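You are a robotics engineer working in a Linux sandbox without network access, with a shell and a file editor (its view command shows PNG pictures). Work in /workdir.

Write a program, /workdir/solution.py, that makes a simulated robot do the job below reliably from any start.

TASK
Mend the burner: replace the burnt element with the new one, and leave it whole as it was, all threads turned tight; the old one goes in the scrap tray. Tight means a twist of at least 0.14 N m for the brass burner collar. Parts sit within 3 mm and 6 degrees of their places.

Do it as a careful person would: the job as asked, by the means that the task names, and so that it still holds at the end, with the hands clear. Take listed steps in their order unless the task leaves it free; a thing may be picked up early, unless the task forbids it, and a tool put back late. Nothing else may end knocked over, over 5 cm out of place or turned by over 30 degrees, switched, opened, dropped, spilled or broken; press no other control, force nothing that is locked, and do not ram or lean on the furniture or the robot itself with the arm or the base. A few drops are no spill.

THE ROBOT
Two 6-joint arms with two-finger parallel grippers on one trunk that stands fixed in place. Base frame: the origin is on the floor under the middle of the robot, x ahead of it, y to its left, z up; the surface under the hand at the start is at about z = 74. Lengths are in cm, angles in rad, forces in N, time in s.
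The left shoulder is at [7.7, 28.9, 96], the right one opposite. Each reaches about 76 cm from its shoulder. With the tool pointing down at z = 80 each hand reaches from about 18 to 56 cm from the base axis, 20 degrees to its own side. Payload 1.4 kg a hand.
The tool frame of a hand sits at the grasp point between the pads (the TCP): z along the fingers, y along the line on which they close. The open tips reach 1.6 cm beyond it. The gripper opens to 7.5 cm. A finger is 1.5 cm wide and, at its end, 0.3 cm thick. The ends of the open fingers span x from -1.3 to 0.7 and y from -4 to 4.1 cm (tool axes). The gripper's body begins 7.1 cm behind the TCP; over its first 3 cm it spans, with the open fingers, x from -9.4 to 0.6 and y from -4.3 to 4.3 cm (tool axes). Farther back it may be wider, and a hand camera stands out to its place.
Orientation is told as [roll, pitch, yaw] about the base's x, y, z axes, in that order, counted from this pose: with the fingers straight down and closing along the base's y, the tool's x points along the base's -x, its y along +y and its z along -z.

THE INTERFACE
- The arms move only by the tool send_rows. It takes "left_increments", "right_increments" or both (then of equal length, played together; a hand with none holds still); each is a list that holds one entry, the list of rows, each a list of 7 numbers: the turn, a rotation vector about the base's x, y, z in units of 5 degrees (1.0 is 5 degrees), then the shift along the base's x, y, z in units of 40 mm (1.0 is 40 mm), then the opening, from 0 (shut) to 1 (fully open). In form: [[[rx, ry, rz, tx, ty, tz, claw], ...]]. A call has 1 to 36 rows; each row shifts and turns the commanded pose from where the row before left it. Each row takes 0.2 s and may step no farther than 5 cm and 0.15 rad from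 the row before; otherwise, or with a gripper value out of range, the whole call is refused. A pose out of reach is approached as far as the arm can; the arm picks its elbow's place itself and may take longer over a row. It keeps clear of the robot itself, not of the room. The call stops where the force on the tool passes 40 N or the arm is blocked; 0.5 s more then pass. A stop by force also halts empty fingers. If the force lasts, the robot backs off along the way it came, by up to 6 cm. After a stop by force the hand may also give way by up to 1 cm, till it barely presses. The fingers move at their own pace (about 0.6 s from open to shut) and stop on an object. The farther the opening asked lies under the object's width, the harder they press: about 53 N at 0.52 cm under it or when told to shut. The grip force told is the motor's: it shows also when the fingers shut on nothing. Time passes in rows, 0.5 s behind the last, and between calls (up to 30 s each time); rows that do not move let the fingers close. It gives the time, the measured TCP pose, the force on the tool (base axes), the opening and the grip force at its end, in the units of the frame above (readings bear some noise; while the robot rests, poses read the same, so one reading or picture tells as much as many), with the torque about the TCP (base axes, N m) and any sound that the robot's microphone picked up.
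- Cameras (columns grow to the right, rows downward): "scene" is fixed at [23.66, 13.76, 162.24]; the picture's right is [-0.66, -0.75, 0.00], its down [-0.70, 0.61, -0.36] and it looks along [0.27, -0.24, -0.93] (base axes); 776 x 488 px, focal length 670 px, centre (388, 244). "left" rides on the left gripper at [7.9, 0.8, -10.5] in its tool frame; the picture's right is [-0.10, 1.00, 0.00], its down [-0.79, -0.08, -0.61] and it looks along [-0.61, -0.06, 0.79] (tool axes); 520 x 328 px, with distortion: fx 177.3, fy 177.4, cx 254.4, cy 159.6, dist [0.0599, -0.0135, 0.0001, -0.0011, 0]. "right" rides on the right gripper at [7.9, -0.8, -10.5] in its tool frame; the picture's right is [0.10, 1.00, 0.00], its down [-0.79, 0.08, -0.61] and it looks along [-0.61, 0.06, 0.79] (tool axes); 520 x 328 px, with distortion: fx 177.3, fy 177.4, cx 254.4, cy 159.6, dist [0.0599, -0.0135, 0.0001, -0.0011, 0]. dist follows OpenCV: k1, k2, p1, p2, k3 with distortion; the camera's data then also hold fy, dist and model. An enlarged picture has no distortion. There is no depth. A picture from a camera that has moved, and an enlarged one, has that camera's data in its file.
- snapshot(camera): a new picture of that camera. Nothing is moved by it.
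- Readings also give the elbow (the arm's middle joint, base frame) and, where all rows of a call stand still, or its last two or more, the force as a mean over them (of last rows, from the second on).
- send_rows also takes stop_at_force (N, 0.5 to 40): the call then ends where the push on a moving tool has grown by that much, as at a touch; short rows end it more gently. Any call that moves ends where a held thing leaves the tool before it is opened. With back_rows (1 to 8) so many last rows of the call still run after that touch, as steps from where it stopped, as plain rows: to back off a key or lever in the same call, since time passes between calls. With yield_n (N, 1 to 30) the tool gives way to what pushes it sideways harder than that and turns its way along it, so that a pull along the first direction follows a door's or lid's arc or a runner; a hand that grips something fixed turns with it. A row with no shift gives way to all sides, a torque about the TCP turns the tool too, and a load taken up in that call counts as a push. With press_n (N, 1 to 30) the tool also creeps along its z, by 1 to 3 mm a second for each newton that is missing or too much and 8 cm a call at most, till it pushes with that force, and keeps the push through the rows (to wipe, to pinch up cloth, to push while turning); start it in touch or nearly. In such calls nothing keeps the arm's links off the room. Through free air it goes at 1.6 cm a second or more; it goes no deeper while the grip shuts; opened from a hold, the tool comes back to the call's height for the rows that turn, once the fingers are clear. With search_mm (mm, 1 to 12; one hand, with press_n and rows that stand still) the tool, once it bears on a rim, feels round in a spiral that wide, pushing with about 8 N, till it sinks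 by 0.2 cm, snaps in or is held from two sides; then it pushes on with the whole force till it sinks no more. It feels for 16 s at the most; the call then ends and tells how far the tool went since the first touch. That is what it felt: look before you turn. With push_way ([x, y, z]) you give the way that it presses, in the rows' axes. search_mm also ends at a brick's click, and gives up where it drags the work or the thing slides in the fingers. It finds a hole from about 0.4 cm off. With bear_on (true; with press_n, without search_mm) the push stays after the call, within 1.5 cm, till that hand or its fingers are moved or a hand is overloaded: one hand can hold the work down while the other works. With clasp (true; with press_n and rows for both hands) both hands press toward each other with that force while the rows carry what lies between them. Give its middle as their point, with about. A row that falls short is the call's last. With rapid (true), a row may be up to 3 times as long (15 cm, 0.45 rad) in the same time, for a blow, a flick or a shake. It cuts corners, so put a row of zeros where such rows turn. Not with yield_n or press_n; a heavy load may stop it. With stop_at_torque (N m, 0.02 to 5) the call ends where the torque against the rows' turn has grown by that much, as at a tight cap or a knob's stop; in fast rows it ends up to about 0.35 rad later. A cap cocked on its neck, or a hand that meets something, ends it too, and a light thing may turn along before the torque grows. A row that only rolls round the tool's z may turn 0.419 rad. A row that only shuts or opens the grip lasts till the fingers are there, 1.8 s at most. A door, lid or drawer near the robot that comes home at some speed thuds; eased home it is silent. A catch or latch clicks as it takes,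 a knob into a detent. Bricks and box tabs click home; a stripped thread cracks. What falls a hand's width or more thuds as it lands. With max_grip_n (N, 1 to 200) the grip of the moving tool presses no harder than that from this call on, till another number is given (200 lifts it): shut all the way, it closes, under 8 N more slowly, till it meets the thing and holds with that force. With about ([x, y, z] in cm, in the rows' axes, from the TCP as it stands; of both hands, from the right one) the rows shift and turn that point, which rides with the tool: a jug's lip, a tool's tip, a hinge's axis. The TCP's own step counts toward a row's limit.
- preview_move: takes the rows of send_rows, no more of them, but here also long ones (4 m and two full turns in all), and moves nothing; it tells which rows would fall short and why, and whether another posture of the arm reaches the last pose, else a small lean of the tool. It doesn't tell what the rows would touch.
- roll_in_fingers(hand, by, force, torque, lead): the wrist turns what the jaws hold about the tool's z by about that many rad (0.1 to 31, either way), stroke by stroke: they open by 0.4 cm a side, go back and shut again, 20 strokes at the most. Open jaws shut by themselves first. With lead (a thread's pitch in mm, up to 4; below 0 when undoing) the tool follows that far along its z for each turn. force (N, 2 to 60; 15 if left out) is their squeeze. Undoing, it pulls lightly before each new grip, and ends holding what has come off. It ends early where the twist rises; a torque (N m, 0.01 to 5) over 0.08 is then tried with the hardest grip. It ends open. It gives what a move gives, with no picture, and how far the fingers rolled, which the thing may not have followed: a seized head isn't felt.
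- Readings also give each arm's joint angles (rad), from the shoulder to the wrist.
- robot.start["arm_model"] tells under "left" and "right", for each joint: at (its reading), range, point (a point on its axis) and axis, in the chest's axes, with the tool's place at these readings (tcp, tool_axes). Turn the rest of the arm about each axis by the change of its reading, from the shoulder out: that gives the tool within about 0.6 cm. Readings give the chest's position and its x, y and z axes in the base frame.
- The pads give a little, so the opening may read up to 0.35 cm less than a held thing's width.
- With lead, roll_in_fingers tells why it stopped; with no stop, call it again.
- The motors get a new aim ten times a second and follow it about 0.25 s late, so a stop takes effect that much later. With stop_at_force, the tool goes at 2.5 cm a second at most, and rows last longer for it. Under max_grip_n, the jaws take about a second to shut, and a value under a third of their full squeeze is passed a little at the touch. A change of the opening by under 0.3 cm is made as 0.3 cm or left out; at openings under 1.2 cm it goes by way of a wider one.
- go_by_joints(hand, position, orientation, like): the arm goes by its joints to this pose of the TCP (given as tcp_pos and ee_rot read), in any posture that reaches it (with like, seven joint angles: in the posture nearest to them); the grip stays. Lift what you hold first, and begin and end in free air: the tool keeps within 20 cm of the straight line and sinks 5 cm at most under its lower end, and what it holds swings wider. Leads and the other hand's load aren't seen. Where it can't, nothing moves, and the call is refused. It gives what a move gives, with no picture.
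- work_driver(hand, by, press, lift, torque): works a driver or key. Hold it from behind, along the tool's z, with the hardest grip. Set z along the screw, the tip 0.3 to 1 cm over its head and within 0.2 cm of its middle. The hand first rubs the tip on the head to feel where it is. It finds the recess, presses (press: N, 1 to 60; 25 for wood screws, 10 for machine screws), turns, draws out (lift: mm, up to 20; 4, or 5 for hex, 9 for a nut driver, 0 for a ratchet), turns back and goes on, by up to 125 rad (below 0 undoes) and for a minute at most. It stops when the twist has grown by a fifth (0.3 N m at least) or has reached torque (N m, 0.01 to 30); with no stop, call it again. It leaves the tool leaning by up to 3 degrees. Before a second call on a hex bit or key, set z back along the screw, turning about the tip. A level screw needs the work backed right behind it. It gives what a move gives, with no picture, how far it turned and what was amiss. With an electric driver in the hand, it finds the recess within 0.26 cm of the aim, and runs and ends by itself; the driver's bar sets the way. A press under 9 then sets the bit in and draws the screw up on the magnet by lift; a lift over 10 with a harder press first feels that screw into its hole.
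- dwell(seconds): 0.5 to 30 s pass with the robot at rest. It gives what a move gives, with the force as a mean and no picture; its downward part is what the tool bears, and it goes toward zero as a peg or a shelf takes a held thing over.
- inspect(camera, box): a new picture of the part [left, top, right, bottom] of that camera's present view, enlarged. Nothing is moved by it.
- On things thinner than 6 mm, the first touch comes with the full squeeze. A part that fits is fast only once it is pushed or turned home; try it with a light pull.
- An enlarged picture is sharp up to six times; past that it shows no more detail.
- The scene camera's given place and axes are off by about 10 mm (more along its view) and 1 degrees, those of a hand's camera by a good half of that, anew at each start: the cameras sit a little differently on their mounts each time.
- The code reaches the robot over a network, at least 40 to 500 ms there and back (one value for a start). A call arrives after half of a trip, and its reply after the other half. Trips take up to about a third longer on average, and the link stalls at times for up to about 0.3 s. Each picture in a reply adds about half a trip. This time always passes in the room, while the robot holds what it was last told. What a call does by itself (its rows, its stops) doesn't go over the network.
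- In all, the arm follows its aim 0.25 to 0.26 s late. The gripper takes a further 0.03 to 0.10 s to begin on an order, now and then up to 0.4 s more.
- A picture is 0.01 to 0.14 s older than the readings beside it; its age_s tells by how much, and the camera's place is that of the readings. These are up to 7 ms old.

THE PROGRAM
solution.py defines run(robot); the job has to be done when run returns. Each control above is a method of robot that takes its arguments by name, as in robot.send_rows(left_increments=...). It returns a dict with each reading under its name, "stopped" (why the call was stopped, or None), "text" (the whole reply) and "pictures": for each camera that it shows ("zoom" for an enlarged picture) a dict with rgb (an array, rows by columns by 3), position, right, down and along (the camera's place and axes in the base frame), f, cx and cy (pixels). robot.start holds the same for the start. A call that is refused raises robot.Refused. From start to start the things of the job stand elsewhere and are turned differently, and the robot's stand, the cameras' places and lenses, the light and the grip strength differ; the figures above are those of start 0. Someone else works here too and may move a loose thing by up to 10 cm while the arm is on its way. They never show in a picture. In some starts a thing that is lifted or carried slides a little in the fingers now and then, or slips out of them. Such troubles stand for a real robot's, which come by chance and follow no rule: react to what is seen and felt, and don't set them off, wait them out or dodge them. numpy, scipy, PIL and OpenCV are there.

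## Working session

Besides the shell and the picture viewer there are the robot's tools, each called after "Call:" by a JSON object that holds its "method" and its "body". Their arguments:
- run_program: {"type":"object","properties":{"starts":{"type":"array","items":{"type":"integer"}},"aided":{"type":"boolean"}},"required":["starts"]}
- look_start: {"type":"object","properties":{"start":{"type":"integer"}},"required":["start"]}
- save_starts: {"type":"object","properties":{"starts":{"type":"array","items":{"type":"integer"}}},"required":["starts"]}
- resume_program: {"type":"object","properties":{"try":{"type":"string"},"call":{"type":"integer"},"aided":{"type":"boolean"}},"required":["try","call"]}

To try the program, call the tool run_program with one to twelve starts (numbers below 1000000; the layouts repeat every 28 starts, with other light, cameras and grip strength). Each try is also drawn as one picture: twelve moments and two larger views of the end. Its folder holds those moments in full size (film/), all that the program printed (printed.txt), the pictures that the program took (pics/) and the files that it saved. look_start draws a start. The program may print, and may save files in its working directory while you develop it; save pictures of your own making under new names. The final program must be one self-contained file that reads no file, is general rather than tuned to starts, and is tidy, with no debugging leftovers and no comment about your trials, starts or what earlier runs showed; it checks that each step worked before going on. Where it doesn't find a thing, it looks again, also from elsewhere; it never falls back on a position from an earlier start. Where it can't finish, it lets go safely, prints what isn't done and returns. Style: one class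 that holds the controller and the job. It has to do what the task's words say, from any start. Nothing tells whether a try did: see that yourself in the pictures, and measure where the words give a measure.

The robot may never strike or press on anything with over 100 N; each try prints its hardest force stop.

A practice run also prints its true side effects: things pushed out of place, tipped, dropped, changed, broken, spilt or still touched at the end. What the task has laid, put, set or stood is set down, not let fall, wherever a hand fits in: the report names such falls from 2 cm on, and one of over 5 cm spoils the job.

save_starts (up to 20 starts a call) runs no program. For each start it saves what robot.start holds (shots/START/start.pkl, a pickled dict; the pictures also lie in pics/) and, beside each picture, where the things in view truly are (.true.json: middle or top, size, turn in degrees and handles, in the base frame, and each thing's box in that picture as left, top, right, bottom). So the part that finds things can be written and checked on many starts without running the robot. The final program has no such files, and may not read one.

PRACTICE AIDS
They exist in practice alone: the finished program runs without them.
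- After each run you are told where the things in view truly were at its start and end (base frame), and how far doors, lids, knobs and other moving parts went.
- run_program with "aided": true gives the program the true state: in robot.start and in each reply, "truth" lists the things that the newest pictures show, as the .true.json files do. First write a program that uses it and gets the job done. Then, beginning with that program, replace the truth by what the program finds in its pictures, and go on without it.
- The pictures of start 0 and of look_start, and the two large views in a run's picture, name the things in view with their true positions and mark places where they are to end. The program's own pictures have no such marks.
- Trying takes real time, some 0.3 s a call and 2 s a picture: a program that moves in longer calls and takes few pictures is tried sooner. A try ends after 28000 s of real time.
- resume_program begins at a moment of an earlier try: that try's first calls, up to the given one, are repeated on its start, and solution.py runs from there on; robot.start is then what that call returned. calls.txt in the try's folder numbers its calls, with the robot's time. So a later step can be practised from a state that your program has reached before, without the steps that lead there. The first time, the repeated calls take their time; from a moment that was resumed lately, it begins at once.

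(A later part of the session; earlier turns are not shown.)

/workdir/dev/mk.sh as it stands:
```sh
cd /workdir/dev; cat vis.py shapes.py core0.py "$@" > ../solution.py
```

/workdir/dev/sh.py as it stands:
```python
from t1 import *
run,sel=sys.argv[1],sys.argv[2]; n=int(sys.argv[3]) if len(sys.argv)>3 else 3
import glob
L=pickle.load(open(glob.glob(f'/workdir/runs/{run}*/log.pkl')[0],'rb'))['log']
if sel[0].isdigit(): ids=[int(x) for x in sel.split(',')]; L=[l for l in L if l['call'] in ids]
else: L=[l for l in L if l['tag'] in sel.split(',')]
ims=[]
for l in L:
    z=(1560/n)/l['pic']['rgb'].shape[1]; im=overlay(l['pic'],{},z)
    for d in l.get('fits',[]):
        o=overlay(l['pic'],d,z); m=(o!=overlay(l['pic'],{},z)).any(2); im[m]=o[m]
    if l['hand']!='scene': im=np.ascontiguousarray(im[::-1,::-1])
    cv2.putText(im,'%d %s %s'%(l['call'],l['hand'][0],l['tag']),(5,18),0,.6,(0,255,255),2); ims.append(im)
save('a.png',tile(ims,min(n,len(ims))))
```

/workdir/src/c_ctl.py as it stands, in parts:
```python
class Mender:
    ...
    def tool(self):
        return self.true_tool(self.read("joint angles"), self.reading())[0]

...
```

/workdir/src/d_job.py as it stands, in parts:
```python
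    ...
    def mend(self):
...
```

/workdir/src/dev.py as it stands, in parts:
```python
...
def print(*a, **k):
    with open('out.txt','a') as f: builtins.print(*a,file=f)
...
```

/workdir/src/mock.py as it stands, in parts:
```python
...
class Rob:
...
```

```bash
cd /workdir/src; cat d_job.py
```

```text
    # ------------------------------------------------------------------------------------------ planning

    def stack_top(self, without=None):
        return max([6.2] + [extent(name, at)[1] for name, at in self.stack.items() if name != without])

    def obstacles(self, without=None):
        """Upright cylinders round the known things: x, y, radius and top."""
        burner = self.place.get("burner")
        steps = [] if burner is None else [(7.8, 1.7), (5.2, 5), (3, self.stack_top(without))]
        found = [(*burner[:2, 3], radius, TABLE_Z + top) for radius, top in steps]
        found += [(*middle_of(name, frame)[:2], 7.5 if name == "tray" else 3.2, extent(name, frame)[1])
                  for name, frame in self.place.items() if name not in ("burner", without)]
        return np.reshape(found, (-1, 4))

    def is_clear(self, tools, obstacles):
        """At which poses the hand keeps off the table and, behind its finger tips, off the obstacles."""
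        points, room = carried(tools, HULL[:, :3]), HULL[:, 3:]
        inside = norm(points[:, :, None, :2] - obstacles[:, :2], axis=3) < obstacles[:, 2] + room
        floor = np.where(inside, obstacles[:, 3], 0).max(2, keepdims=True, initial=TABLE_Z)
        tips = carried(tools, list(product((0.7, -0.8), (3, -3), [1.6])))
        return (points[..., 2:] - room > floor).all((1, 2)) & (tips[..., 2] > TABLE_Z + 0.15).all(1)

    def can_reach(self, hand, tools):
        """Which poses the arm reaches without meeting the robot's trunk."""
        points = carried(tools, HULL[:, :3])
        able = ~((points[..., 0] - HULL[:, 3] < 17.5) & (abs(points[..., 1]) < 43)).any(1)
        able &= norm(tools[:, :3, 3] - self.shoulder(hand), axis=1) < 74
        if able.any():
            able[able] = self.solve(hand, tools[able])[1]
        return able

    def can_work(self, hand, tools, name):
        """At which poses the hand can take or leave a part, coming from above."""
        able = self.is_clear(tools, self.obstacles(without=name))
        for height in (0, 6):
            able[able] = self.can_reach(hand, up(height) @ tools[able])
        return able

    def awkwardness(self, hand, tools, sideways=False):
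        """The cost of tool poses: for a turned or rolled wrist, and for coming low over what is not bare table."""
        heading = np.arctan2(-tools[:, 0, 1], tools[:, 1, 1]) - self.bearing(tools[:, :3, 3], hand)
        turn, roll = np.arccos(np.cos(heading)), abs(tools[:, 2, 1])
        points = carried(tools, [(0, 3.7, 1.6), (0, -3.7, 1.6), HULL[0, :3]])
        cells = np.clip((points[..., :2] - GRID[0, 0, :2]) / CELL, 0, np.array(self.room.shape) - 1).astype(int)
        unknown = (self.room[cells[..., 0], cells[..., 1]] < (0.5, 0.5, 3)) & (points[..., 2] < TABLE_Z + np.r_[3, 3, 10])
        cost = 0.3 * (turn - 1.5 * sideways) ** 2 + 4 * roll ** 2 + 0.15 * unknown.sum(1)
        return np.where((turn < 1.6) & (roll < 0.35) & (tools[:, 2, 2] < -0.25), cost, np.inf)

    def reluctance(self, hand, point):
        """The cost of working at a point with this hand."""
        stretch = max(norm(point[:2] - self.shoulder(hand)[:2]) - 48, 0)
        return 0.5 * (hand != self.hand) + 0.7 * (hand not in self.calibrated) + 0.1 * stretch

    def grips(self, hand, name):
        """The tool's poses on a part by which the hand can take it, or holds it, with their costs."""
        frame = self.where(name)
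        if name == self.load:
            return (inv(frame) @ self.tool())[None], np.zeros(1)
        upright = tilt(frame) < 0.2
        first = self.bearing(frame[:3, 3], hand) - yaw(frame) if upright else np.arctan2(frame[2, 1], frame[2, 0])
        best = PARTS[name].lean
        choices = [(first + step * np.pi / 12, lean) for step in range(24) for lean in best + 0.125 * np.arange(-30, 30)
                   if (0 <= lean < 1.1 if upright else abs(lean) < np.pi)]
        grips = np.array([grip_on(name, *choice) for choice in choices])
        costs = self.awkwardness(hand, frame @ grips) + 4 * np.minimum((np.array(choices)[:, 1] - best) ** 2, 0.5)
        if hand == self.hand:
            costs -= 1.5 * alike(frame @ grips, self.tool(), 0.06, 0.7)
        able = np.isfinite(costs)
        able[able] = self.can_work(hand, frame @ grips[able], name)
        return grips[able], costs[able] + self.reluctance(hand, frame[:3, 3])

    def spots(self, hand, name, shared):
        """The best places on the bare table for a part, with their costs; if shared, near both hands."""
        room = self.room.copy()
        for x, y, radius, _ in self.obstacles(without=name):
            room = np.minimum(room, norm(GRID[..., :2] - (x, y), axis=2) - min(radius + 1.3, 7))
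        reach = {side: norm(GRID[..., :2] - self.shoulder(side)[:2], axis=2) for side in SIDE}
        cost = 0.05 * norm(GRID - self.place["burner"][:3, 3], axis=2) + 0.5 * np.maximum(5.5 - room, 0) ** 2
        for side in SIDE if shared else [hand]:
            cost += 0.15 * np.maximum(abs(reach[side] - 41) - 8, 0)
        if name != "new" and "new" in self.place:
            cost += 0.3 * np.maximum(14 - norm(GRID - self.place["new"][:3, 3], axis=2), 0)
        cost[(room < 3.7) | (GRID[..., 0] < 26) | (GRID[..., 1] * SIDE[hand] < -18)] = np.inf
        return [(cost[cell], pose(place=GRID[cell])) for cell in islice(peaks_of(-cost, 5, -20), 6)]

    def goals(self, hand, name, support, shared):
        """The poses on a support that a part may be given, with their costs."""
        turns = np.arange(24) * np.pi / 12
        if support == "burner":
            seat = up(PARTS[name].seat + THREAD * (name == "collar"))
            if name == "new":
                return [(0, seat @ spin(self.sockets + turn)) for turn in (0, np.pi)]
            return [(0.8 * (turn > 0 and name != "collar"), seat @ spin(turn)) for turn in turns]
        if support == "tray":
            places = [(0.3 * np.hypot(x, y), pose(place=(x, y, 0.4))) for x, y in product((0, 2, -2), (0, 1.2, -1.2))]
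        else:
            places = self.spots(hand, name, shared)
        sockets = yaw(self.place["burner"]) + self.sockets
        return [(cost + (name == "new") * abs(np.sin(turn - sockets)), place @ spin(turn))
                for cost, place in places for turn in turns]

    def plan_with(self, hand, name, grips, support, slant, shared):
        """The cheapest plan to leave a part on a support, slanted about the line on which the fingers close."""
        (grips, grip_costs), goals = grips, self.goals(hand, name, support, shared)
        if not len(grips) or not goals:
            return None
        base = self.place.get(support, up(0))
        slants = np.array([lying(name, slant * grip[:3, 1]) if slant else up(0) for grip in grips])
        poses = np.array([goal for _, goal in goals])[:, None] @ slants
        tools = (base @ poses @ grips).reshape(-1, 4, 4)
        costs = np.add.outer([cost for cost, _ in goals], grip_costs).ravel()
        costs += self.awkwardness(hand, tools, sideways=support == "table" and abs(slant) > 1)
        order = np.argsort(costs)[:np.isfinite(costs).sum()]
        for first in range(0, len(order), 300):
            batch = order[first:first + 300]
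            for best in batch[self.can_work(hand, tools[batch], name)]:
                return Plan(costs[best], hand, grips[best % len(grips)], support, poses.reshape(-1, 4, 4)[best])
        return None

    def plan(self, name, support):
        """How to get a part onto a support or, failing that, how to put it on the table for a better grip."""
        grips = {hand: self.grips(hand, name) for hand in ([self.hand] if self.load else SIDE)}
        rights = PARTS[name].rights
        for slant in (0, rights / 2, rights, np.pi / 2):
            for onto in dict.fromkeys((support, "table")):
                if onto == "burner" and (slant or name in self.regrip):
                    continue
                plans = [self.plan_with(hand, name, grips[hand], onto, signed, onto != support)
                         for hand in grips for signed in {slant, -slant}]
                if any(plans):
                    return min(filter(None, plans), key=lambda plan: plan.cost)
        raise Stuck(f"no hand can bring the {title(name)} to the {support}")

    # ------------------------------------------------------------------------------------------ moving parts

    def check_hold(self):
        """Notice a part that has left the fingers."""
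        name = self.load
        if name and self.read("opening") < 0.5 * PARTS[name].width:
            self.place[name], self.load = self.where(name), None
            self.lost.append(name)
            raise Mishap(f"the {title(name)} slipped out of the fingers")

    def approach(self, name, grip):
        """Bring the open fingers down round a part, and centre them on it by sight."""
        above = extent(name, up(0))[1] - PARTS[name].band[0] + 0.8
        self.claw[self.hand] = min((PARTS[name].width + 1.7) / 7.5, 1.0)
        self.travel(up(above + 2.5) @ self.where(name) @ grip)
        self.locate(name)
        self.move(up(above) @ self.where(name) @ grip, self.where(name) @ grip, pace=0.8)
        for slack in (1, 1, 1.3, 1.7, 2.5):
            self.locate(name)
            miss = (inv(self.where(name) @ grip) @ self.tool())[:3, 3]
            if abs(miss[1]) < slack * (0.07 if name == "new" else 0.12) and norm(miss) < slack * 0.22:
                return
            self.move(self.where(name) @ grip, pace=0.5)
        raise Mishap(f"the fingers do not get round the {title(name)}")

    def take(self, name, support):
        """Pick a part up, by a grip that suits where it is to go."""
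        if tilt(self.where(name)) > 1:
            self.regrip.add(name)
        for again in (False, True, True):
            plan = self.plan(name, support)
            if again and plan.hand == self.hand and alike(self.where(name) @ plan.grip, self.tool(), 0.06, 0.7):
                break
            if again:
                self.rise(3)
            self.use(plan.hand)
            self.approach(name, plan.grip)
            if name != "new" or tilt(self.where(name)) > 0.2:
                break
            self.find_pins()
        self.fingers(0, PARTS[name].force)
        if abs(self.read("opening") - PARTS[name].width) > 0.5:
            raise Mishap(f"the fingers did not close on the {title(name)}")
        frame, seated = self.where(name), name in self.stack
        (self.stack if seated else self.place).pop(name)
        self.load = name
        self.record(name, frame)
        if name == "collar" and seated:
            self.try_pull(frame)
        self.rise(2 + seated * PARTS[name].entry - (self.where(name)[2, 3] - frame[2, 3]))
        self.check_load()

    def try_pull(self, frame):
        """Pull too lightly to lift the burner, and leave the collar on it if a thread still holds it."""
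        self.rise(1.2)
        if self.where("collar")[2, 3] < frame[2, 3] + 0.3:
            self.load, self.stack["collar"] = None, inv(self.place["burner"]) @ frame
            raise Mishap("the collar is not free yet")

    def check_load(self):
        """See how the part lies in the fingers now."""
        if not self.observe(self.load):
            self.regrip.add(self.load)

    def carrying(self, frame):
        """The tool's pose that gives its load this pose."""
        return frame @ inv(self.where(self.load)) @ self.tool()

    def lower(self, depth):
        """Go down by about this much, till the soft arm lags because its load bears on something."""
        aim = self.tool()[2, 3]
        count = int(depth / 1.3) + 1
        for step in [(depth + 0.3) / count] * count + [0.4] * 4:
            self.rise(-step, pace=0.3)
            aim -= step
            if self.tool()[2, 3] > aim + 0.5:
                break

    def wiggle(self):
        """Feel round with the load, under the push that is on it."""
        phase = np.linspace(0, 6 * np.pi, 34)
        size = np.sin(phase / 6)[:, None] ** 2 * (0, 0, 0.15, 0.6, 0.6, -0.3)
        path = size * np.c_[phase, phase, np.sin(1.6 * phase), np.cos(phase), np.sin(phase), np.ones_like(phase)]
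        self.send(np.diff(path, axis=0))

    def seat(self, goal):
        """Centre the load over the burner by sight, and slide it home."""
        name = self.load
        entry = PARTS[name].entry
        for height, tolerance in ((1, 0), (0.4, 0.08), (0.4, 0.08), (0.4, 0.1), (0.4, 0.12)):
            self.move(self.carrying(up(entry + height) @ self.place["burner"] @ goal), pace=0.6)
            self.locate("burner")
            self.check_load()
            if apart(self.where(name), self.place["burner"]) < tolerance:
                break
        for wiggles in (False, True):
            if wiggles:
                self.wiggle()
                self.rise(0.4)
            self.lower(max((inv(self.place["burner"] @ goal) @ self.where(name))[2, 3], 0))
            self.locate("burner")
            self.observe(name)
            if self.is_home(name, inv(self.place["burner"]) @ self.where(name)):
                return
        raise Mishap(f"the {title(name)} did not go home")

    def is_home(self, name, frame):
        """Whether a part with this pose in the burner is on its seat, or the collar on its thread."""
        highest = PARTS[name].seat + 0.25 + THREAD * (name == "collar")
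        return frame[2, 3] < highest and norm(frame[:2, 3]) < 0.45 and tilt(frame) < 0.09

    def set_down(self, goal):
        """Stand the load on the table or in the tray."""
        self.move(self.carrying(up(0.6) @ goal), pace=0.6)
        self.lower(0.6)
        if extent(self.load, self.where(self.load))[0] > extent(self.load, goal)[0] + 0.9:
            self.room = np.minimum(self.room, np.maximum(norm(GRID[..., :2] - goal[:2, 3], axis=2) - 3, 0))
            raise Mishap(f"something lies where the {title(self.load)} was to go")

    def release(self, support):
        """Let go of the load, draw the fingers up, and see that it stays."""
        name, frame = self.load, self.where(self.load)
        self.load = None
        self.regrip.discard(name)
        (self.stack if support == "burner" else self.place)[name] = None
        self.record(name, frame)
        self.fingers(PARTS[name].width + 1.7)
        self.rise(extent(name, up(0))[1] - PARTS[name].band[0] + 2.5, pace=0.8)
        if support == "burner":
            self.locate("burner")
        if not self.observe(name):
            self.stack.pop(name, None)
            self.place[name] = frame
            self.lose(name)

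    def put(self, support):
        """Carry the load to a support, or to the table if it needs another grip, and leave it there."""
        name = self.load
        for again in (False, True, True):
            plan = self.plan(name, support)
            height = 2.5 + PARTS[name].entry * (plan.support == "burner")
            above = self.carrying(up(height) @ self.place.get(plan.support, up(0)) @ plan.goal)
            if again and alike(above, self.tool(), 0.15, 1.8):
                break
            self.travel(above)
            self.check_load()
            if plan.support != "table":
                self.locate(plan.support)
        if plan.support == "burner":
            self.seat(plan.goal)
        else:
            self.set_down(self.place.get(plan.support, up(0)) @ plan.goal)
        self.release(plan.support)

    def is_on(self, name, support):
        if support == "burner":
            return name in self.stack and self.is_home(name, self.stack[name])
        if name not in self.place or name in self.lost:
            return False
        if support == "tray":
            return (abs(middle_of(name, inv(self.place["tray"]) @ self.place[name])) < (4.5, 3.6, 2.8)).all()
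        return apart(self.place[name], self.place["burner"]) > 8

    def bring(self, name, support):
        """Get a part one stage nearer to its support. True once it is there."""
        if not self.is_on(name, support):
            if name == "collar" and name in self.stack:
                self.unscrew()
            if not self.load:
                self.take(name, support)
            self.put(support)
        return self.is_on(name, support)

    # ------------------------------------------------------------------------------------------ the thread

    def collar_grip(self, heading, lean, hand=None):
        """The tool's pose on the collar, at a heading counted from the arm's own."""
        foot = apply(self.place["burner"], (0, 0, self.stack["collar"][2, 3]))
        return pose(place=foot) @ grip_on("collar", self.bearing(foot, hand) + heading, lean)

    def reach_for_collar(self, way):
        """Put the best hand round the collar. Gives its lean, and its headings through a stroke in this way."""
        headings, options = 0.13 * np.arange(-12, 13), []
        for hand, lean in product(SIDE, (0.1, 0.25, 0.4, 0.55, 0.7)):
            able = self.can_work(hand, np.array([self.collar_grip(h, lean, hand) for h in headings]), "collar")
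            cost = self.reluctance(hand, self.place["burner"][:3, 3]) + 3 * abs(lean - PARTS["collar"].lean)
            options += [(cost - 0.15 * count + 0.02 * abs(2 * first + count - len(headings)), hand, lean, first, count)
                        for count in range(6, 20) for first in range(len(headings) - count + 1)
                        if able[first:first + count].all()]
        if not options:
            raise Stuck("no hand can turn the collar")
        _, hand, lean, first, count = min(options)
        headings = headings[first:first + count][::way]
        self.use(hand)
        self.approach("collar", inv(self.where("collar")) @ self.collar_grip(headings[0], lean))
        return lean, headings

    def stroke(self, angles, press, **options):
        """Grip the collar and turn it through these angles, pushing down. False if its twist stopped the hand."""
        self.fingers(0, PARTS["collar"].force)
        axis, tool = self.place["burner"][:3, 3], self.tool()
        return self.move(*[up(PITCH * angle / (2 * np.pi) - press) @ about(axis, (0, 0, angle)) @ tool
                           for angle in angles], swing=0.148, **options)

    def swing_back(self, lean, heading):
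        """Open the fingers and take them round the collar to a heading. Gives the collar's height over its seat."""
        self.fingers(7.5)
        turn = difference(self.tool(), self.collar_grip(heading, lean))[2]
        self.move(*[self.collar_grip(heading + left, lean)
                    for left in np.linspace(turn, 0, int(abs(turn) / 0.4) + 2)[1:]], swing=0.148)
        self.cov[SLOT["burner"], SLOT["burner"]] += np.diag([0, 0, 0.03, 0.1, 0.1, 0]) ** 2
        self.locate("burner")
        if not self.observe("collar"):
            raise Mishap("the collar is not seen on the burner")
        for _ in range(3):
            if not alike(self.collar_grip(heading, lean), self.tool(), 0.02, 0.2):
                self.move(self.collar_grip(heading, lean))
        return self.stack["collar"][2, 3] - PARTS["collar"].seat

    def unscrew(self):
        """Turn the collar up its thread, and a stroke beyond."""
        lean, headings = self.reach_for_collar(1)
        height = self.stack["collar"][2, 3] - PARTS["collar"].seat
        for _ in range(int(40 / np.ptp(headings))):
            at_top = height > THREAD - 0.08
            self.stroke(headings[1:] - headings[0], 0)
            height = self.swing_back(lean, headings.mean() if at_top else headings[0])
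            if at_top:
                return self.rise(5, pace=0.8)
        raise Mishap("the collar does not come up its thread")

    def tighten(self):
        """Screw the collar down till it stops. True once it is on its seat and bears the twist."""
        lean, headings = self.reach_for_collar(-1)
        for _ in range(int(40 / np.ptp(headings))):
            ran_free = self.stroke(headings[1:] - headings[0], 0.5, stop_at_torque=0.17)
            if self.swing_back(lean, headings[0]) < 0.2 and not ran_free and self.twist_home():
                height = self.swing_back(lean, headings.mean())
                self.rise(5, pace=0.8)
                return height < 0.2
        raise Mishap("the collar does not go down its thread")

    def twist_home(self):
        """Turn the collar slowly to its stop, holding the burner down by it, and measure the twist there."""
        self.stroke(-0.04 * np.arange(18), 1.2, stop_at_torque=TIGHT)
        for _ in range(6):
            self.send([(0, 0, -0.04, 0, 0, -0.15)])
            twist = [self.read("moment")[2]] + [self.call("dwell", seconds=0.5)[f"{self.hand}_moment"][2]]
            if np.mean(twist) > TIGHT + 0.1:
                break
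        return np.mean(twist) > TIGHT

    # ------------------------------------------------------------------------------------------ the job

    def survey(self):
        """Map the bare table on both sides of the burner."""
        burner = self.place["burner"][:3, 3]
        for side in (-12, 12):
            if self.view(burner + rot([0, 0, self.bearing(burner)]) @ (-4, side, 0)):
                self.map_table()
        return True

    def back_off(self):
        """Get the hand clear after a mishap."""
        if not self.load:
            self.fingers(min(self.read("opening") + 1.7, 7.5) if self.claw[self.hand] == 0 else self.read("opening"))
        if self.tool()[2, 3] < TABLE_Z + 20:
            self.rise(PARTS[self.load].entry + 2.5 if self.load else 6)

    def achieve(self, step, *arguments):
        """Repeat a step till it tells that it is done, finding lost things and getting over mishaps."""
        mishaps, shaken = 0, False
        for _ in range(10):
            try:
                if shaken:
                    self.back_off()
                shaken = False
                while self.lost:
                    self.find("burner" if "burner" in self.lost else self.lost[0])
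                if step(*arguments):
                    return
            except Mishap as mishap:
                print(f"Trying again: {mishap}.")
                mishaps, shaken = mishaps + 1, True
                if self.load and mishaps % 3 == 0:
                    self.regrip.add(self.load)
        raise Stuck("a step failed again and again")

    def let_go(self):
        """Set down what the hand still holds, and take the hand away."""
        for _ in range(3):
            with suppress(Mishap, Stuck, self.robot.Refused):
                if self.load:
                    self.put("table")
                self.back_off()
                self.withdraw()
                return

    def mend(self):
        steps = [("look the table over", self.survey),
                 ("take off the dome", self.bring, "dome", "table"),
                 ("unscrew the collar", self.bring, "collar", "table"),
                 ("take out the guard ring and the dish", self.bring, "guard", "table"),
                 ("put the burnt element in the scrap tray", self.bring, "old", "tray"),
                 ("plug in the new element", self.bring, "new", "burner"),
                 ("put back the guard ring and the dish", self.bring, "guard", "burner"),
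                 ("put on the collar", self.bring, "collar", "burner"),
                 ("tighten the collar", self.tighten),
                 ("put on the dome", self.bring, "dome", "burner")]
        try:
            for _, *step in steps[self.done:]:
                self.achieve(*step)
                self.done += 1
            print("The burner is mended.")
        except (Stuck, self.robot.Refused) as trouble:
            print(f"Giving up: {trouble}. Not done: {'; '.join(step[0] for step in steps[self.done:])}.")
        finally:
            self.let_go()


def run(robot):
    Mender(robot).mend()
```

```bash
cd /workdir/src; cat dev.py mock.py mk.sh ed.py sh.py; cat ../dev/common.py; cat ../shots/3/pics/*scene.true.json | head -c 3000
```

```text
# ================= development only
import pickle, builtins, traceback, time as _time
def print(*a, **k):
    with open('out.txt','a') as f: builtins.print(*a,file=f)
TRUE={'burner':'incense burner','new':'new element','old':'burnt element','guard':'clay guard ring','ring':'clay guard ring','dish':'steel incense dish','collar':'brass burner collar','dome':'pierced copper dome','tray':'scrap tray','block':'spares block'}
HALF={'burner':3.1,'new':1.2,'old':1.2,'guard':.85,'ring':.85,'dish':.75,'collar':2.55,'dome':2.9,'tray':1.1,'block':.85}
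np.set_printoptions(suppress=True,linewidth=200)
_fit=fit
def fit(pic,guess,model,spread):
    out=_fit(pic,guess,model,spread)
    b=Dev.me
    if b is not None and b.log:
        pts,px,nr,st=model(out.frame)
        if len(pts)>3:
            seen,clear=edge_offsets(pic,px,nr,st,3)
            b.log[-1].setdefault('fits',[]).append(dict(pixels=px.astype(np.float32),ok=(clear>.2)&(abs(seen)<1.2),share=out.share,F=out.frame,guess=guess,spread=spread))
        b.share=out.share
    return out
class Dev(Mender):
    me=None; SKIP=('robot','log','states','now','lenses','arms')
    def __init__(s,robot,resume=None):
        Dev.me=s; s.log=[]; s.states={}; s.calls=0; s.tr={}; s.share=0; s.fresh=set()
        if resume:
            D=pickle.load(open(f'/workdir/runs/{resume[0]}/log.pkl','rb')); s.__dict__.update(pickle.loads(D['states'][resume[1]])); s.lenses=D['lenses']; s.arms=D['arms']
            s.robot=robot; s.now=robot.start if 'clock' in robot.start else s.lastnow; s.calls=resume[1]
        else: super().__init__(robot)
        s.note(robot.start)
    def note(s,r):
        if r.get('truth') and r.get('pictures'): s.fresh=set()
        for o in r.get('truth') or []:
            if 'centre' in o: s.tr[o['name']]=o; s.fresh.add(o['name'])
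    def keep(s):
        s.lastnow={k:v for k,v in s.now.items() if k not in('pictures','truth','arm_model')}
        s.states[s.calls]=pickle.dumps({k:v for k,v in s.__dict__.items() if k not in s.SKIP and k not in getattr(s,'BIG',())})
    def call(s,control,**k):
        s.keep(); s.calls+=1
        r=super().call(control,**k); s.note(r)
        if 'clock' in r:
            extra=[l for l in r['text'].split('\n') if not l.startswith(('clock','left_','right_','chest','left joints','right joints'))]
            if extra or r['stopped']: print('  !!',s.calls,r['stopped'],extra)
        return r
    def picture(s,*a,**k):
        pic=super().picture(*a,**k)
        import inspect
        st=[f.function for f in inspect.stack(0)[1:8] if f.function!='shoot']
        s.log.append(dict(call=s.calls,hand=s.hand,tag='/'.join(list(dict.fromkeys(st))[:3]),pic={k:v for k,v in pic.items() if k not in('tone','rgb','hidden','soft','maps')},jpg=cv2.imencode('.jpg',pic['rgb'],[1,96,7,0x111111])[1],hidden=cv2.imencode('.png',pic['hidden'].astype(np.uint8))[1],
            truth={n:s.tr[n] for n in s.fresh},tool=s.tool(),things={n:s.where(n) for n in s.things()},load=s.load,stack=dict(s.stack),opening=float(s.read('opening')),joints=s.read('joint angles'),reading=s.reading()))
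        return pic
    def err(s,name):
        o=s.tr.get(TRUE[name])
        if o is None or TRUE[name] not in s.fresh or name not in s.things(): return ''
        F=s.where(name); return 'true %s t%d y%d err %s'%(o['centre'],o['tilt'],o['yaw'],(apply(F,(0,0,HALF[name]))-o['centre']).round(2))
    def observe(s,name,*a,**k):
        ok=super().observe(name,*a,**k); F=s.where(name); s.log[-1]['name']=name
        print('   obs',s.calls,name,'H' if name==s.load else 'S' if name in s.stack else '','%.2f'%s.share,'' if ok else 'FAIL',F[:3,3].round(2),'t%.1f y%.0f'%(np.degrees(tilt(F)),np.degrees(yaw(F))),s.err(name))
        return ok
    def show(s,tag=''):
        h=s.hand; r=s.now; print(tag,s.calls,r['clock'],h[0],s.tool()[:3,3].round(2),'F',r.get(h+'_mean force',r[h+'_ft_force']),'M',r[h+'_moment'],'op',r[h+'_opening'],r[h+'_grip_force'])
    def dump(s):
        s.keep(); pickle.dump(dict(log=s.log,states=s.states,tr=s.tr,lenses=s.lenses,arms=s.arms),open('log.pkl','wb'))
RESUME=None
def run(robot):
    b=Dev(robot,RESUME); t=_time.time(); c=_time.process_time()
    try: job(b)
    except Exception: print(traceback.format_exc()); raise
    finally: b.dump(); print('END calls',b.calls,'clock',b.now['clock'],'real %.0f cpu %.0f'%(_time.time()-t,_time.process_time()-c))
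from off import *
import common,json
class Rob:
    class Refused(Exception): pass
    def __init__(s,n):
        s.start=common.start(n); s.tr=common.truth(n); s.now=dict(s.start); s.T={}; s.load=None; s.t=0; s.hits={}; s.calls=0
        g=lambda k:pose(rot([0,0,np.radians(s.tr[TRUE[k]]['yaw'])]),[*s.tr[TRUE[k]]['centre'][:2],74])
        s.P={k:g(k) for k in('burner','tray','new')}; s.P.update({k:s.P['burner']@up(PARTS[k].seat) for k in('old','guard','collar','dome')})
        for h in SIDE: s.T[h]=pose(Rotation.from_euler('xyz',s.start[h+'_ee_rot']).as_matrix()@attitude(0,0),s.start[h+'_tcp_pos'])
    def dwell(s,seconds): return s.now
    def send_rows(s,**k):
        h=[x for x in SIDE if x+'_increments' in k][0]; rows=np.array(k[h+'_increments'][0]); now=s.now=dict(s.now,stopped=None); s.calls+=1; s.t+=1+.2*len(rows); Ts=[]
        assert len(rows)<=36 and norm(rows[:,:3],axis=1).max()*5<np.degrees(.15) and norm(rows[:,3:6],axis=1).max()*4<5,rows
        for r in rows:
            if r[6]>0: s.load=None; now[h+'_opening']=7.5*r[6]
            elif not s.load:
                c=[n for n in('collar','guard','new','old','dome') if norm(apply(s.P[n],(0,0,PARTS[n].band[0]+.7))-apply(s.T[h],(0,0,1)))<.8]
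                now[h+'_opening']=PARTS[c[0]].width if c else 0
                if c: s.load=c[0]; s.rel=inv(s.T[h])@s.P[c[0]]
            s.T[h]=nudged(s.T[h],np.r_[np.radians(r[:3]*5),r[3:6]*4])
            if s.load:
                n=s.load; F=s.T[h]@s.rel; z0=s.P[n][2,3]
                if apart(F,s.P['burner'])<1:
                    dz=max(74+PARTS[n].seat+THREAD*(n=='collar')-F[2,3],0)
                    if n=='collar' and (z0<79.955 or dz>0 and r[2]<-.1):
                        z=min(z0+np.radians(r[2]*5)/6.283*.25,79.96); dz=max(z,79.2)-F[2,3]; now[h+'_moment']=[0,0,.5*(z<79.2)]
                        if z<79.2 and 'stop_at_torque' in k: now['stopped']='torque'
                else: dz=max(74+.4*(apart(F,s.P['tray'])<4)-extent(n,F)[0],0)
                s.T[h]=up(dz)@s.T[h]; s.P[n]=up(dz)@F
            Ts.append(s.T[h])
        Ts=np.array(Ts); J,ok=s.b.solve(h,Ts); ok=s.b.can_reach(h,Ts)
        if not ok[-1] or (~ok).sum()>2 and s.calls>3: s.hits['unreach']=s.hits.get('unreach',0)+1
        H=np.vstack([HULL,[(0,y*(now[h+'_opening']/2+.2),1.4,.3) for y in(1,-1)]]); pts=carried(Ts,H[:,:3])
        for n,o in s.tr.items():
            if (n in TRUE.values() and n!='spares block') or 'size' not in o: continue
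            q=(pts-o['centre'])@rot([0,0,np.radians(o.get('yaw',0))]); d=(norm(np.maximum(abs(q)-np.array(o['size'])/2,0),axis=2)-H[:,3]).min()
            if d<.3: s.hits[n]=min(s.hits.get(n,9),round(d,1))
        now.update({h+'_tcp_pos':s.T[h][:3,3],h+'_ee_rot':Rotation.from_matrix(s.T[h][:3,:3]@attitude(0,0).T).as_euler('xyz'),h+'_joint angles':J[-1]}); return now
class M(Mender):
    def picture(s,box=None): s.robot.t+=.6; s.pics=getattr(s,'pics',0)+1; return dict(hidden=np.zeros(3))
    def sight(s,*a): return True
    def observe(s,name):
        s.picture(); F=s.robot.P[name]
        if name!='burner': s.record(name,F)
        return True
    def find_pins(s): pass
    def spot(s,name,*a): s.place[name]=s.robot.P[name]; return True
    def map_table(s):
        if 'burner' in s.lost or s.room.any(): return
        for h in('left','right','scene'):
            p=s.lenses[h]; rgb=p['rgb']
            if 'dist' in p: rgb=cv2.undistort(rgb,np.array([[p['f'],0,p['cx']],[0,p['fy'],p['cy']],[0,0,1]]),np.array(p['dist']))
            pic=dict(p,soft=cv2.GaussianBlur(rgb.astype(np.float32),(0,0),.7),hidden=np.zeros(rgb.shape[:2],bool),pose=pose(common.camR(p),p['position']))
            s.room=np.maximum(s.room,bare_table(pic,s.place['burner']))
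    def release(s,support):
        T=s.tool(); s.notes.append('%s>%s %s l%.2f h%.1f'%(s.load,s.hand[0],'(%.0f,%.0f)'%tuple(T[:2,3]) if support=='table' else support[0],np.arcsin(-T[2,0]),np.angle(np.exp(1j*(np.arctan2(-T[0,1],T[1,1])-s.bearing(T[:3,3]))))))
        super().release(support)
    def reach_for_collar(s,way):
        l,h=super().reach_for_collar(way); s.notes.append('scr %s l%.2f %.1f..%.1f'%(s.hand[0],l,h[0],h[-1])); return l,h
if __name__=='__main__':
  for n in map(int,sys.argv[1:]):
    t=time.time(); r=Rob(n); r.b=b=M(r); b.notes=[]; b.mend()
    print(n,'t%.0f calls %d pics %d cpu %.0f'%(r.t,r.calls,b.pics,time.time()-t),r.hits,' | '.join(b.notes[:6]))
cd /workdir/src; cat [a-k]_*.py dev.py "$@" > ../solution.py; python -m py_compile ../solution.py
class F:
    def __init__(s,p): s.p='/workdir/src/'+p; s.s=open(s.p).read()
    def sub(s,a,b,new):
        i=s.s.index(a); j=s.s.index(b,i) if b else len(s.s); s.s=s.s[:i]+new+s.s[j:]; return s.w()
    def rep(s,a,b):
        assert s.s.count(a)==1,(s.s.count(a),a); s.s=s.s.replace(a,b); return s.w()
    def w(s): open(s.p,'w').write(s.s); return s
A,B,C,D=map(F,('a_data.py','b_geo.py','c_ctl.py','d_job.py'))
import pickle,glob,sys,cv2,numpy as np
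sys.path.append('/workdir/dev'); from common import save,tile
def load(run): return pickle.load(open(glob.glob(f'/workdir/runs/{run}'+('' if 'start' in run else '*')+'/log.pkl')[0],'rb'))
def picture(l):
    p=dict(l['pic']); p['rgb']=cv2.imdecode(l['jpg'],1); p['hidden']=cv2.imdecode(l['hidden'],0)>0; p['maps']={}; p['soft']=cv2.GaussianBlur(p['rgb'].astype(np.float32),(0,0),.7); return p
def draw(l,n,fits=None,text=''):
    rgb=cv2.imdecode(l['jpg'],1); z=1560/n/rgb.shape[1]; im=cv2.resize(rgb,None,fx=z,fy=z,interpolation=cv2.INTER_AREA if z<1 else cv2.INTER_CUBIC)
    fits=l.get('fits',[]) if fits is None else fits; sh=''
    for d in sorted(fits,key=lambda d:-d['share'])[:1]:
        sh='%.2f'%d['share']
        for p,ok in zip(d['pixels'],d['ok']): cv2.circle(im,tuple(int(v) for v in (p+.5)*z),int(z>.55),(0,255,0) if ok else (255,0,255),-1)
    if l['hand']!='scene': im=np.ascontiguousarray(im[::-1,::-1])
    cv2.putText(im,'%d %s %s %s'%(l['call'],l.get('name',l['tag'][:10]),sh,text),(5,16),0,.5,(0,255,255),2); return im
if __name__=='__main__':
    run,sel=sys.argv[1:3]; n=int(sys.argv[3]) if len(sys.argv)>3 else 4
    L=load(run)['log']
    if '-' in sel: a,b=map(int,sel.split('-')); L=[l for l in L if a<=l['call']<=b]
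    elif sel[0].isdigit(): L=[l for l in L if str(l['call']) in sel.split(',')]
    else: L=[l for l in L if any(k==l.get('name') or k in l['tag'] for k in sel.split(','))]
    save('a.png',tile([draw(l,n,[] if len(sys.argv)>4 else None) for l in L],min(n,len(L))))
import json,pickle,numpy as np,cv2
def truth(s):
    seen={}
    for c in ['scene','left','right']:
        t=json.load(open(f'/workdir/shots/{s}/pics/000_{c}.true.json'))['things']
        for o in t:
            if 'centre' in o: seen.setdefault(o['name'],o)
    return seen
def start(s): return pickle.load(open(f'/workdir/shots/{s}/start.pkl','rb'))
def save(name,rgb): cv2.imwrite('/workdir/view/'+name,cv2.cvtColor(np.ascontiguousarray(rgb),cv2.COLOR_RGB2BGR))
def tile(ims,n):
    h=max(i.shape[0] for i in ims); w=max(i.shape[1] for i in ims)
    ims=[np.pad(i,((0,h-i.shape[0]),(0,w-i.shape[1]),(0,0))) for i in ims]
    while len(ims)%n: ims.append(np.zeros_like(ims[0]))
    return np.vstack([np.hstack(ims[i:i+n]) for i in range(0,len(ims),n)])
def camR(p): return np.array([p['right'],p['down'],p['along']],float).T
def project(p,X,R=None,t=None):
    R=camR(p) if R is None else R; t=np.array(p['position']) if t is None else t
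    c=(np.atleast_2d(X)-t)@R
    x=c[:,0]/c[:,2]; y=c[:,1]/c[:,2]
    if 'dist' in p:
        k1,k2,p1,p2,k3=p['dist']; r2=x*x+y*y; k=1+k1*r2+k2*r2*r2+k3*r2**3
        x,y=x*k+2*p1*x*y+p2*(r2+2*x*x),y*k+p1*(r2+2*y*y)+2*p2*x*y
    return np.c_[p['f']*x+p['cx'],p.get('fy',p['f'])*y+p['cy']]
{"time_s": 0.0, "things": [{"name": "incense burner", "centre": [41.1, -12.4, 77.1], "size": [11.0, 11.0, 6.2], "yaw": -110.0, "tilt": 0, "foot_top_z": [74.0, 80.2], "box": [341, 235, 424, 298]}, {"name": "new element", "centre": [31.1, -42.3, 75.2], "size": [3.6, 3.6, 2.4], "yaw": -106.0, "tilt": 0, "foot_top_z": [74.0, 76.4], "box": [432, 409, 462, 440]}, {"name": "pierced copper dome", "centre": [41.1, -12.4, 86.5], "size": [5.8, 5.8, 5.8], "yaw": -110.0, "tilt": 0, "foot_top_z": [83.6, 89.4], "box": [360, 191, 398, 232]}, {"name": "brass burner collar", "centre": [41.1, -12.4, 81.7], "size": [5.9, 5.9, 5.1], "yaw": -110.0, "tilt": 0, "foot_top_z": [79.2, 84.3], "box": [360, 218, 399, 258]}, {"name": "scrap tray", "top": [37.3, 8.0, 74.4], "size": [11.0, 9.0], "yaw": -90.0}, {"name": "scrap tray", "centre": [37.3, 8.0, 75.1], "size": [12.0, 10.0, 2.2], "yaw": -90.0, "tilt": 0, "foot_top_z": [74.0, 76.2], "box": [262, 184, 340, 242]}, {"name": "spares block", "centre": [37.3, -36.5, 74.8], "size": [14.0, 5.6, 1.7], "yaw": -90.0, "tilt": 0, "foot_top_z": [74.0, 75.7], "box": [409, 330, 509, 426]}, {"name": "leaflet", "centre": [60.7, -27.6, 87.3], "size": [42.0, 19.3, 26.5], "yaw": -88.0, "tilt": 0, "foot_top_z": [74.0, 100.5], "box": [408, 65, 736, 389]}, {"name": "kohl pencil box", "centre": [45.3, 27.5, 74.8], "size": [13.0, 2.8, 1.6], "yaw": -93.0, "tilt": 0, "foot_top_z": [74.0, 75.6], "box": [273, 137, 311, 173]}, {"name": "pink mailer right inner wall", "centre": [33.1, 35.1, 74.1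], "handles": [[33.1, 32.8, 74.1]], "moves": "turns", "axis": [-1.0, 0.0, 0.0], "pivot": [33.1, 38.2, 74.1], "now": 0.0, "shut_open": [90.0, 0.0], "box": [192, 145, 251, 174]}, {"name": "pink mailer right wall top", "centre": [33.1, 38.5, 74.1], "moves": "turns", "axis": [-1.0, 0.0, 0.0], "pivot": [33.1, 38.9, 74.1], "now": 0.0, "shut_open": [90.0, 0.0], "box": [192, 144, 240, 160]}, {"name": "nose pin box", "centre": [52.5, 30.0, 74.9], "size": [5.5, 4.5, 1.8], "yaw": -86.0, "tilt": 0, "foot_top_z": [74.0, 75.8]}]}
```

```bash
cd /workdir/src; cat off.py; cat > m1.py <<'E'
from mock import *
class M2(M):
    def stroke(s,a,p,**k):
        r=super().stroke(a,p,**k); T=s.tool(); print('stroke',np.round(a[[0,-1]],2),r,T[:3,3].round(2),s.robot.load,s.robot.P['collar'][2,3].round(3),s.robot.hits); return r
    def swing_back(s,l,h):
        r=super().swing_back(l,h); print('  back',round(r,2),s.tool()[:3,3].round(2)); s.n=getattr(s,'n',0)+1
        if s.n>26: sys.exit()
        return r
r=Rob(3); r.b=b=M2(r); b.notes=[]; b.mend()
E
OMP_NUM_THREADS=1 python m1.py
```

```text
from sh import *
import time
for f in sorted(glob.glob('/workdir/src/[a-k]_*.py'))[:0]: pass
exec(compile(''.join(open(f).read() for f in sorted(glob.glob('/workdir/src/[a-k]_*.py'))),'/workdir/solution.py','exec'))
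np.set_printoptions(suppress=True,linewidth=200)
TRUE={'burner':'incense burner','new':'new element','old':'burnt element','guard':'clay guard ring','ring':'clay guard ring','dish':'steel incense dish','collar':'brass burner collar','dome':'pierced copper dome','tray':'scrap tray','block':'spares block'}
HALF={'burner':3.1,'new':1.2,'old':1.2,'guard':.85,'ring':.85,'dish':.75,'collar':2.55,'dome':2.9,'tray':1.1,'block':.85}
def marks(pic,model,out):
    pts,px,nr,st=model(out.frame)
    if len(px)<3: return []
    seen,clear=edge_offsets(pic,px,nr,st,3)
    return [dict(pixels=px,ok=(clear>.2)&(abs(seen)<1.2),share=out.share)]
def setup(l,name):
    pic=picture(l); C=pic['pose']; T=l['things']
    group=[name]+(list(l['stack']) if name=='burner' else [])
    bodies=BODIES[name]+[b for n in group[1:] for b in placed(BODIES[n],l['stack'][n])]
    return pic,solid_edges(pic,bodies,[b for n in T if n not in group for b in placed(BODIES[n],inv(C)@T[n])],.25 if name=='burner' else .2)
def spread_of(pic,doubt):
    axes=np.kron(np.eye(2),pic['pose'][:3,:3]); return axes.T@np.diag(doubt)**2@axes
stroke [0.13 2.34] True [ 41.12 -12.74  82.22] collar 79.293 {'leaflet': np.float64(-0.2)}
  back 0.09 [ 40.84 -12.18  82.12]
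stroke [0.13 2.34] True [ 41.12 -12.74  82.22] collar 79.386 {'leaflet': np.float64(-0.2)}
  back 0.19 [ 40.84 -12.18  82.22]
stroke [0.13 2.34] True [ 41.12 -12.74  82.31] collar 79.479 {'leaflet': np.float64(-0.2)}
  back 0.28 [ 40.84 -12.18  82.31]
stroke [0.13 2.34] True [ 41.12 -12.74  82.4 ] collar 79.572 {'leaflet': np.float64(-0.2)}
  back 0.37 [ 40.84 -12.18  82.4 ]
stroke [0.13 2.34] True [ 41.12 -12.74  82.5 ] collar 79.666 {'leaflet': np.float64(-0.2)}
  back 0.47 [ 40.84 -12.18  82.5 ]
stroke [0.13 2.34] True [ 41.12 -12.74  82.59] collar 79.759 {'leaflet': np.float64(-0.2)}
  back 0.56 [ 40.84 -12.18  82.59]
stroke [0.13 2.34] True [ 41.12 -12.74  82.68] collar 79.852 {'leaflet': np.float64(-0.2)}
  back 0.65 [ 40.84 -12.18  82.68]
stroke [0.13 2.34] True [ 41.12 -12.74  82.78] collar 79.945 {'leaflet': np.float64(-0.2)}
  back 0.74 [ 40.84 -12.18  82.78]
stroke [0.13 2.34] True [ 41.12 -12.74  82.87] collar 80.038 {'leaflet': np.float64(-0.2)}
  back 0.84 [ 40.79 -12.55  82.87]
stroke [-0.13 -2.34] True [ 40.84 -12.18  82.79] collar 79.867 {'leaflet': np.float64(-1.0)}
  back 0.67 [ 41.12 -12.74  82.88]
stroke [-0.13 -2.34] True [ 40.84 -12.18  82.79] collar 79.774 {'leaflet': np.float64(-1.0)}
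  back 0.57 [ 41.12 -12.74  82.79]
stroke [-0.13 -2.34] True [ 40.84 -12.18  82.7 ] collar 79.681 {'leaflet': np.float64(-1.0)}
  back 0.48 [ 41.12 -12.74  82.7 ]
stroke [-0.13 -2.34] True [ 40.84 -12.18  82.6 ] collar 79.588 {'leaflet': np.float64(-1.0)}
  back 0.39 [ 41.12 -12.74  82.6 ]
stroke [-0.13 -2.34] True [ 40.84 -12.18  82.51] collar 79.494 {'leaflet': np.float64(-1.0)}
  back 0.29 [ 41.12 -12.74  82.51]
stroke [-0.13 -2.34] True [ 40.84 -12.18  82.42] collar 79.401 {'leaflet': np.float64(-1.0)}
  back 0.2 [ 41.12 -12.74  82.42]
stroke [-0.13 -2.34] True [ 40.84 -12.18  82.32] collar 79.308 {'leaflet': np.float64(-1.0)}
  back 0.11 [ 41.12 -12.74  82.32]
stroke [-0.13 -2.34] True [ 40.84 -12.18  82.23] collar 79.215 {'leaflet': np.float64(-1.0)}
  back 0.02 [ 41.12 -12.74  82.23]
stroke [-0.13 -2.34] False [ 40.84 -12.18  82.22] collar 79.2 {'leaflet': np.float64(-1.0)}
  back 0.0 [ 41.12 -12.74  82.14]
stroke [-0.   -0.68] False [ 40.9  -12.68  82.14] collar 79.2 {'leaflet': np.float64(-1.0)}
stroke [-0.13 -2.34] False [ 41.04 -12.06  82.14] collar 79.2 {'leaflet': np.float64(-1.0), 'unreach': 1}
  back 0.0 [ 41.12 -12.74  82.12]
stroke [-0.   -0.68] False [ 40.9  -12.68  82.12] collar 79.2 {'leaflet': np.float64(-3.5), 'unreach': 3}
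stroke [-0.13 -2.34] False [ 41.04 -12.06  82.12] collar 79.2 {'leaflet': np.float64(-3.5), 'unreach': 4}
  back 0.0 [ 41.12 -12.74  82.12]
stroke [-0.   -0.68] False [ 40.9  -12.68  82.12] collar 79.2 {'leaflet': np.float64(-3.5), 'unreach': 6}
stroke [-0.13 -2.34] False [ 41.04 -12.06  82.12] collar 79.2 {'leaflet': np.float64(-3.5), 'unreach': 7}
  back 0.0 [ 41.12 -12.74  82.12]
stroke [-0.   -0.68] False [ 40.9  -12.68  82.12] collar 79.2 {'leaflet': np.float64(-3.5), 'unreach': 9}
stroke [-0.13 -2.34] False [ 41.04 -12.06  82.12] collar 79.2 {'leaflet': np.float64(-3.5), 'unreach': 10}
  back 0.0 [ 41.12 -12.74  82.12]
stroke [-0.   -0.68] False [ 40.9  -12.68  82.12] collar 79.2 {'leaflet': np.float64(-3.5), 'unreach': 12}
stroke [-0.13 -2.34] False [ 41.04 -12.06  82.12] collar 79.2 {'leaflet': np.float64(-3.5), 'unreach': 13}
  back 0.0 [ 41.12 -12.74  82.12]
stroke [-0.   -0.68] False [ 40.9  -12.68  82.12] collar 79.2 {'leaflet': np.float64(-3.5), 'unreach': 15}
stroke [-0.13 -2.34] False [ 41.04 -12.06  82.12] collar 79.2 {'leaflet': np.float64(-3.5), 'unreach': 16}
  back 0.0 [ 41.12 -12.74  82.12]
stroke [-0.   -0.68] False [ 40.9  -12.68  82.12] collar 79.2 {'leaflet': np.float64(-3.5), 'unreach': 18}
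stroke [-0.13 -2.34] False [ 41.04 -12.06  82.12] collar 79.2 {'leaflet': np.float64(-3.5), 'unreach': 19}
  back 0.0 [ 41.12 -12.74  82.12]
stroke [-0.   -0.68] False [ 40.9  -12.68  82.12] collar 79.2 {'leaflet': np.float64(-3.5), 'unreach': 21}
stroke [-0.13 -2.34] False [ 41.04 -12.06  82.12] collar 79.2 {'leaflet': np.float64(-3.5), 'unreach': 22}
  back 0.0 [ 41.12 -12.74  82.12]
stroke [-0.   -0.68] False [ 40.9  -12.68  82.12] collar 79.2 {'leaflet': np.float64(-3.5), 'unreach': 24}
Trying again: the collar does not go down its thread.
stroke [-0.13 -2.34] False [ 40.84 -12.18  82.12] collar 79.2 {'leaflet': np.float64(-3.5), 'unreach': 24}
  back 0.0 [ 41.12 -12.74  82.12]
```

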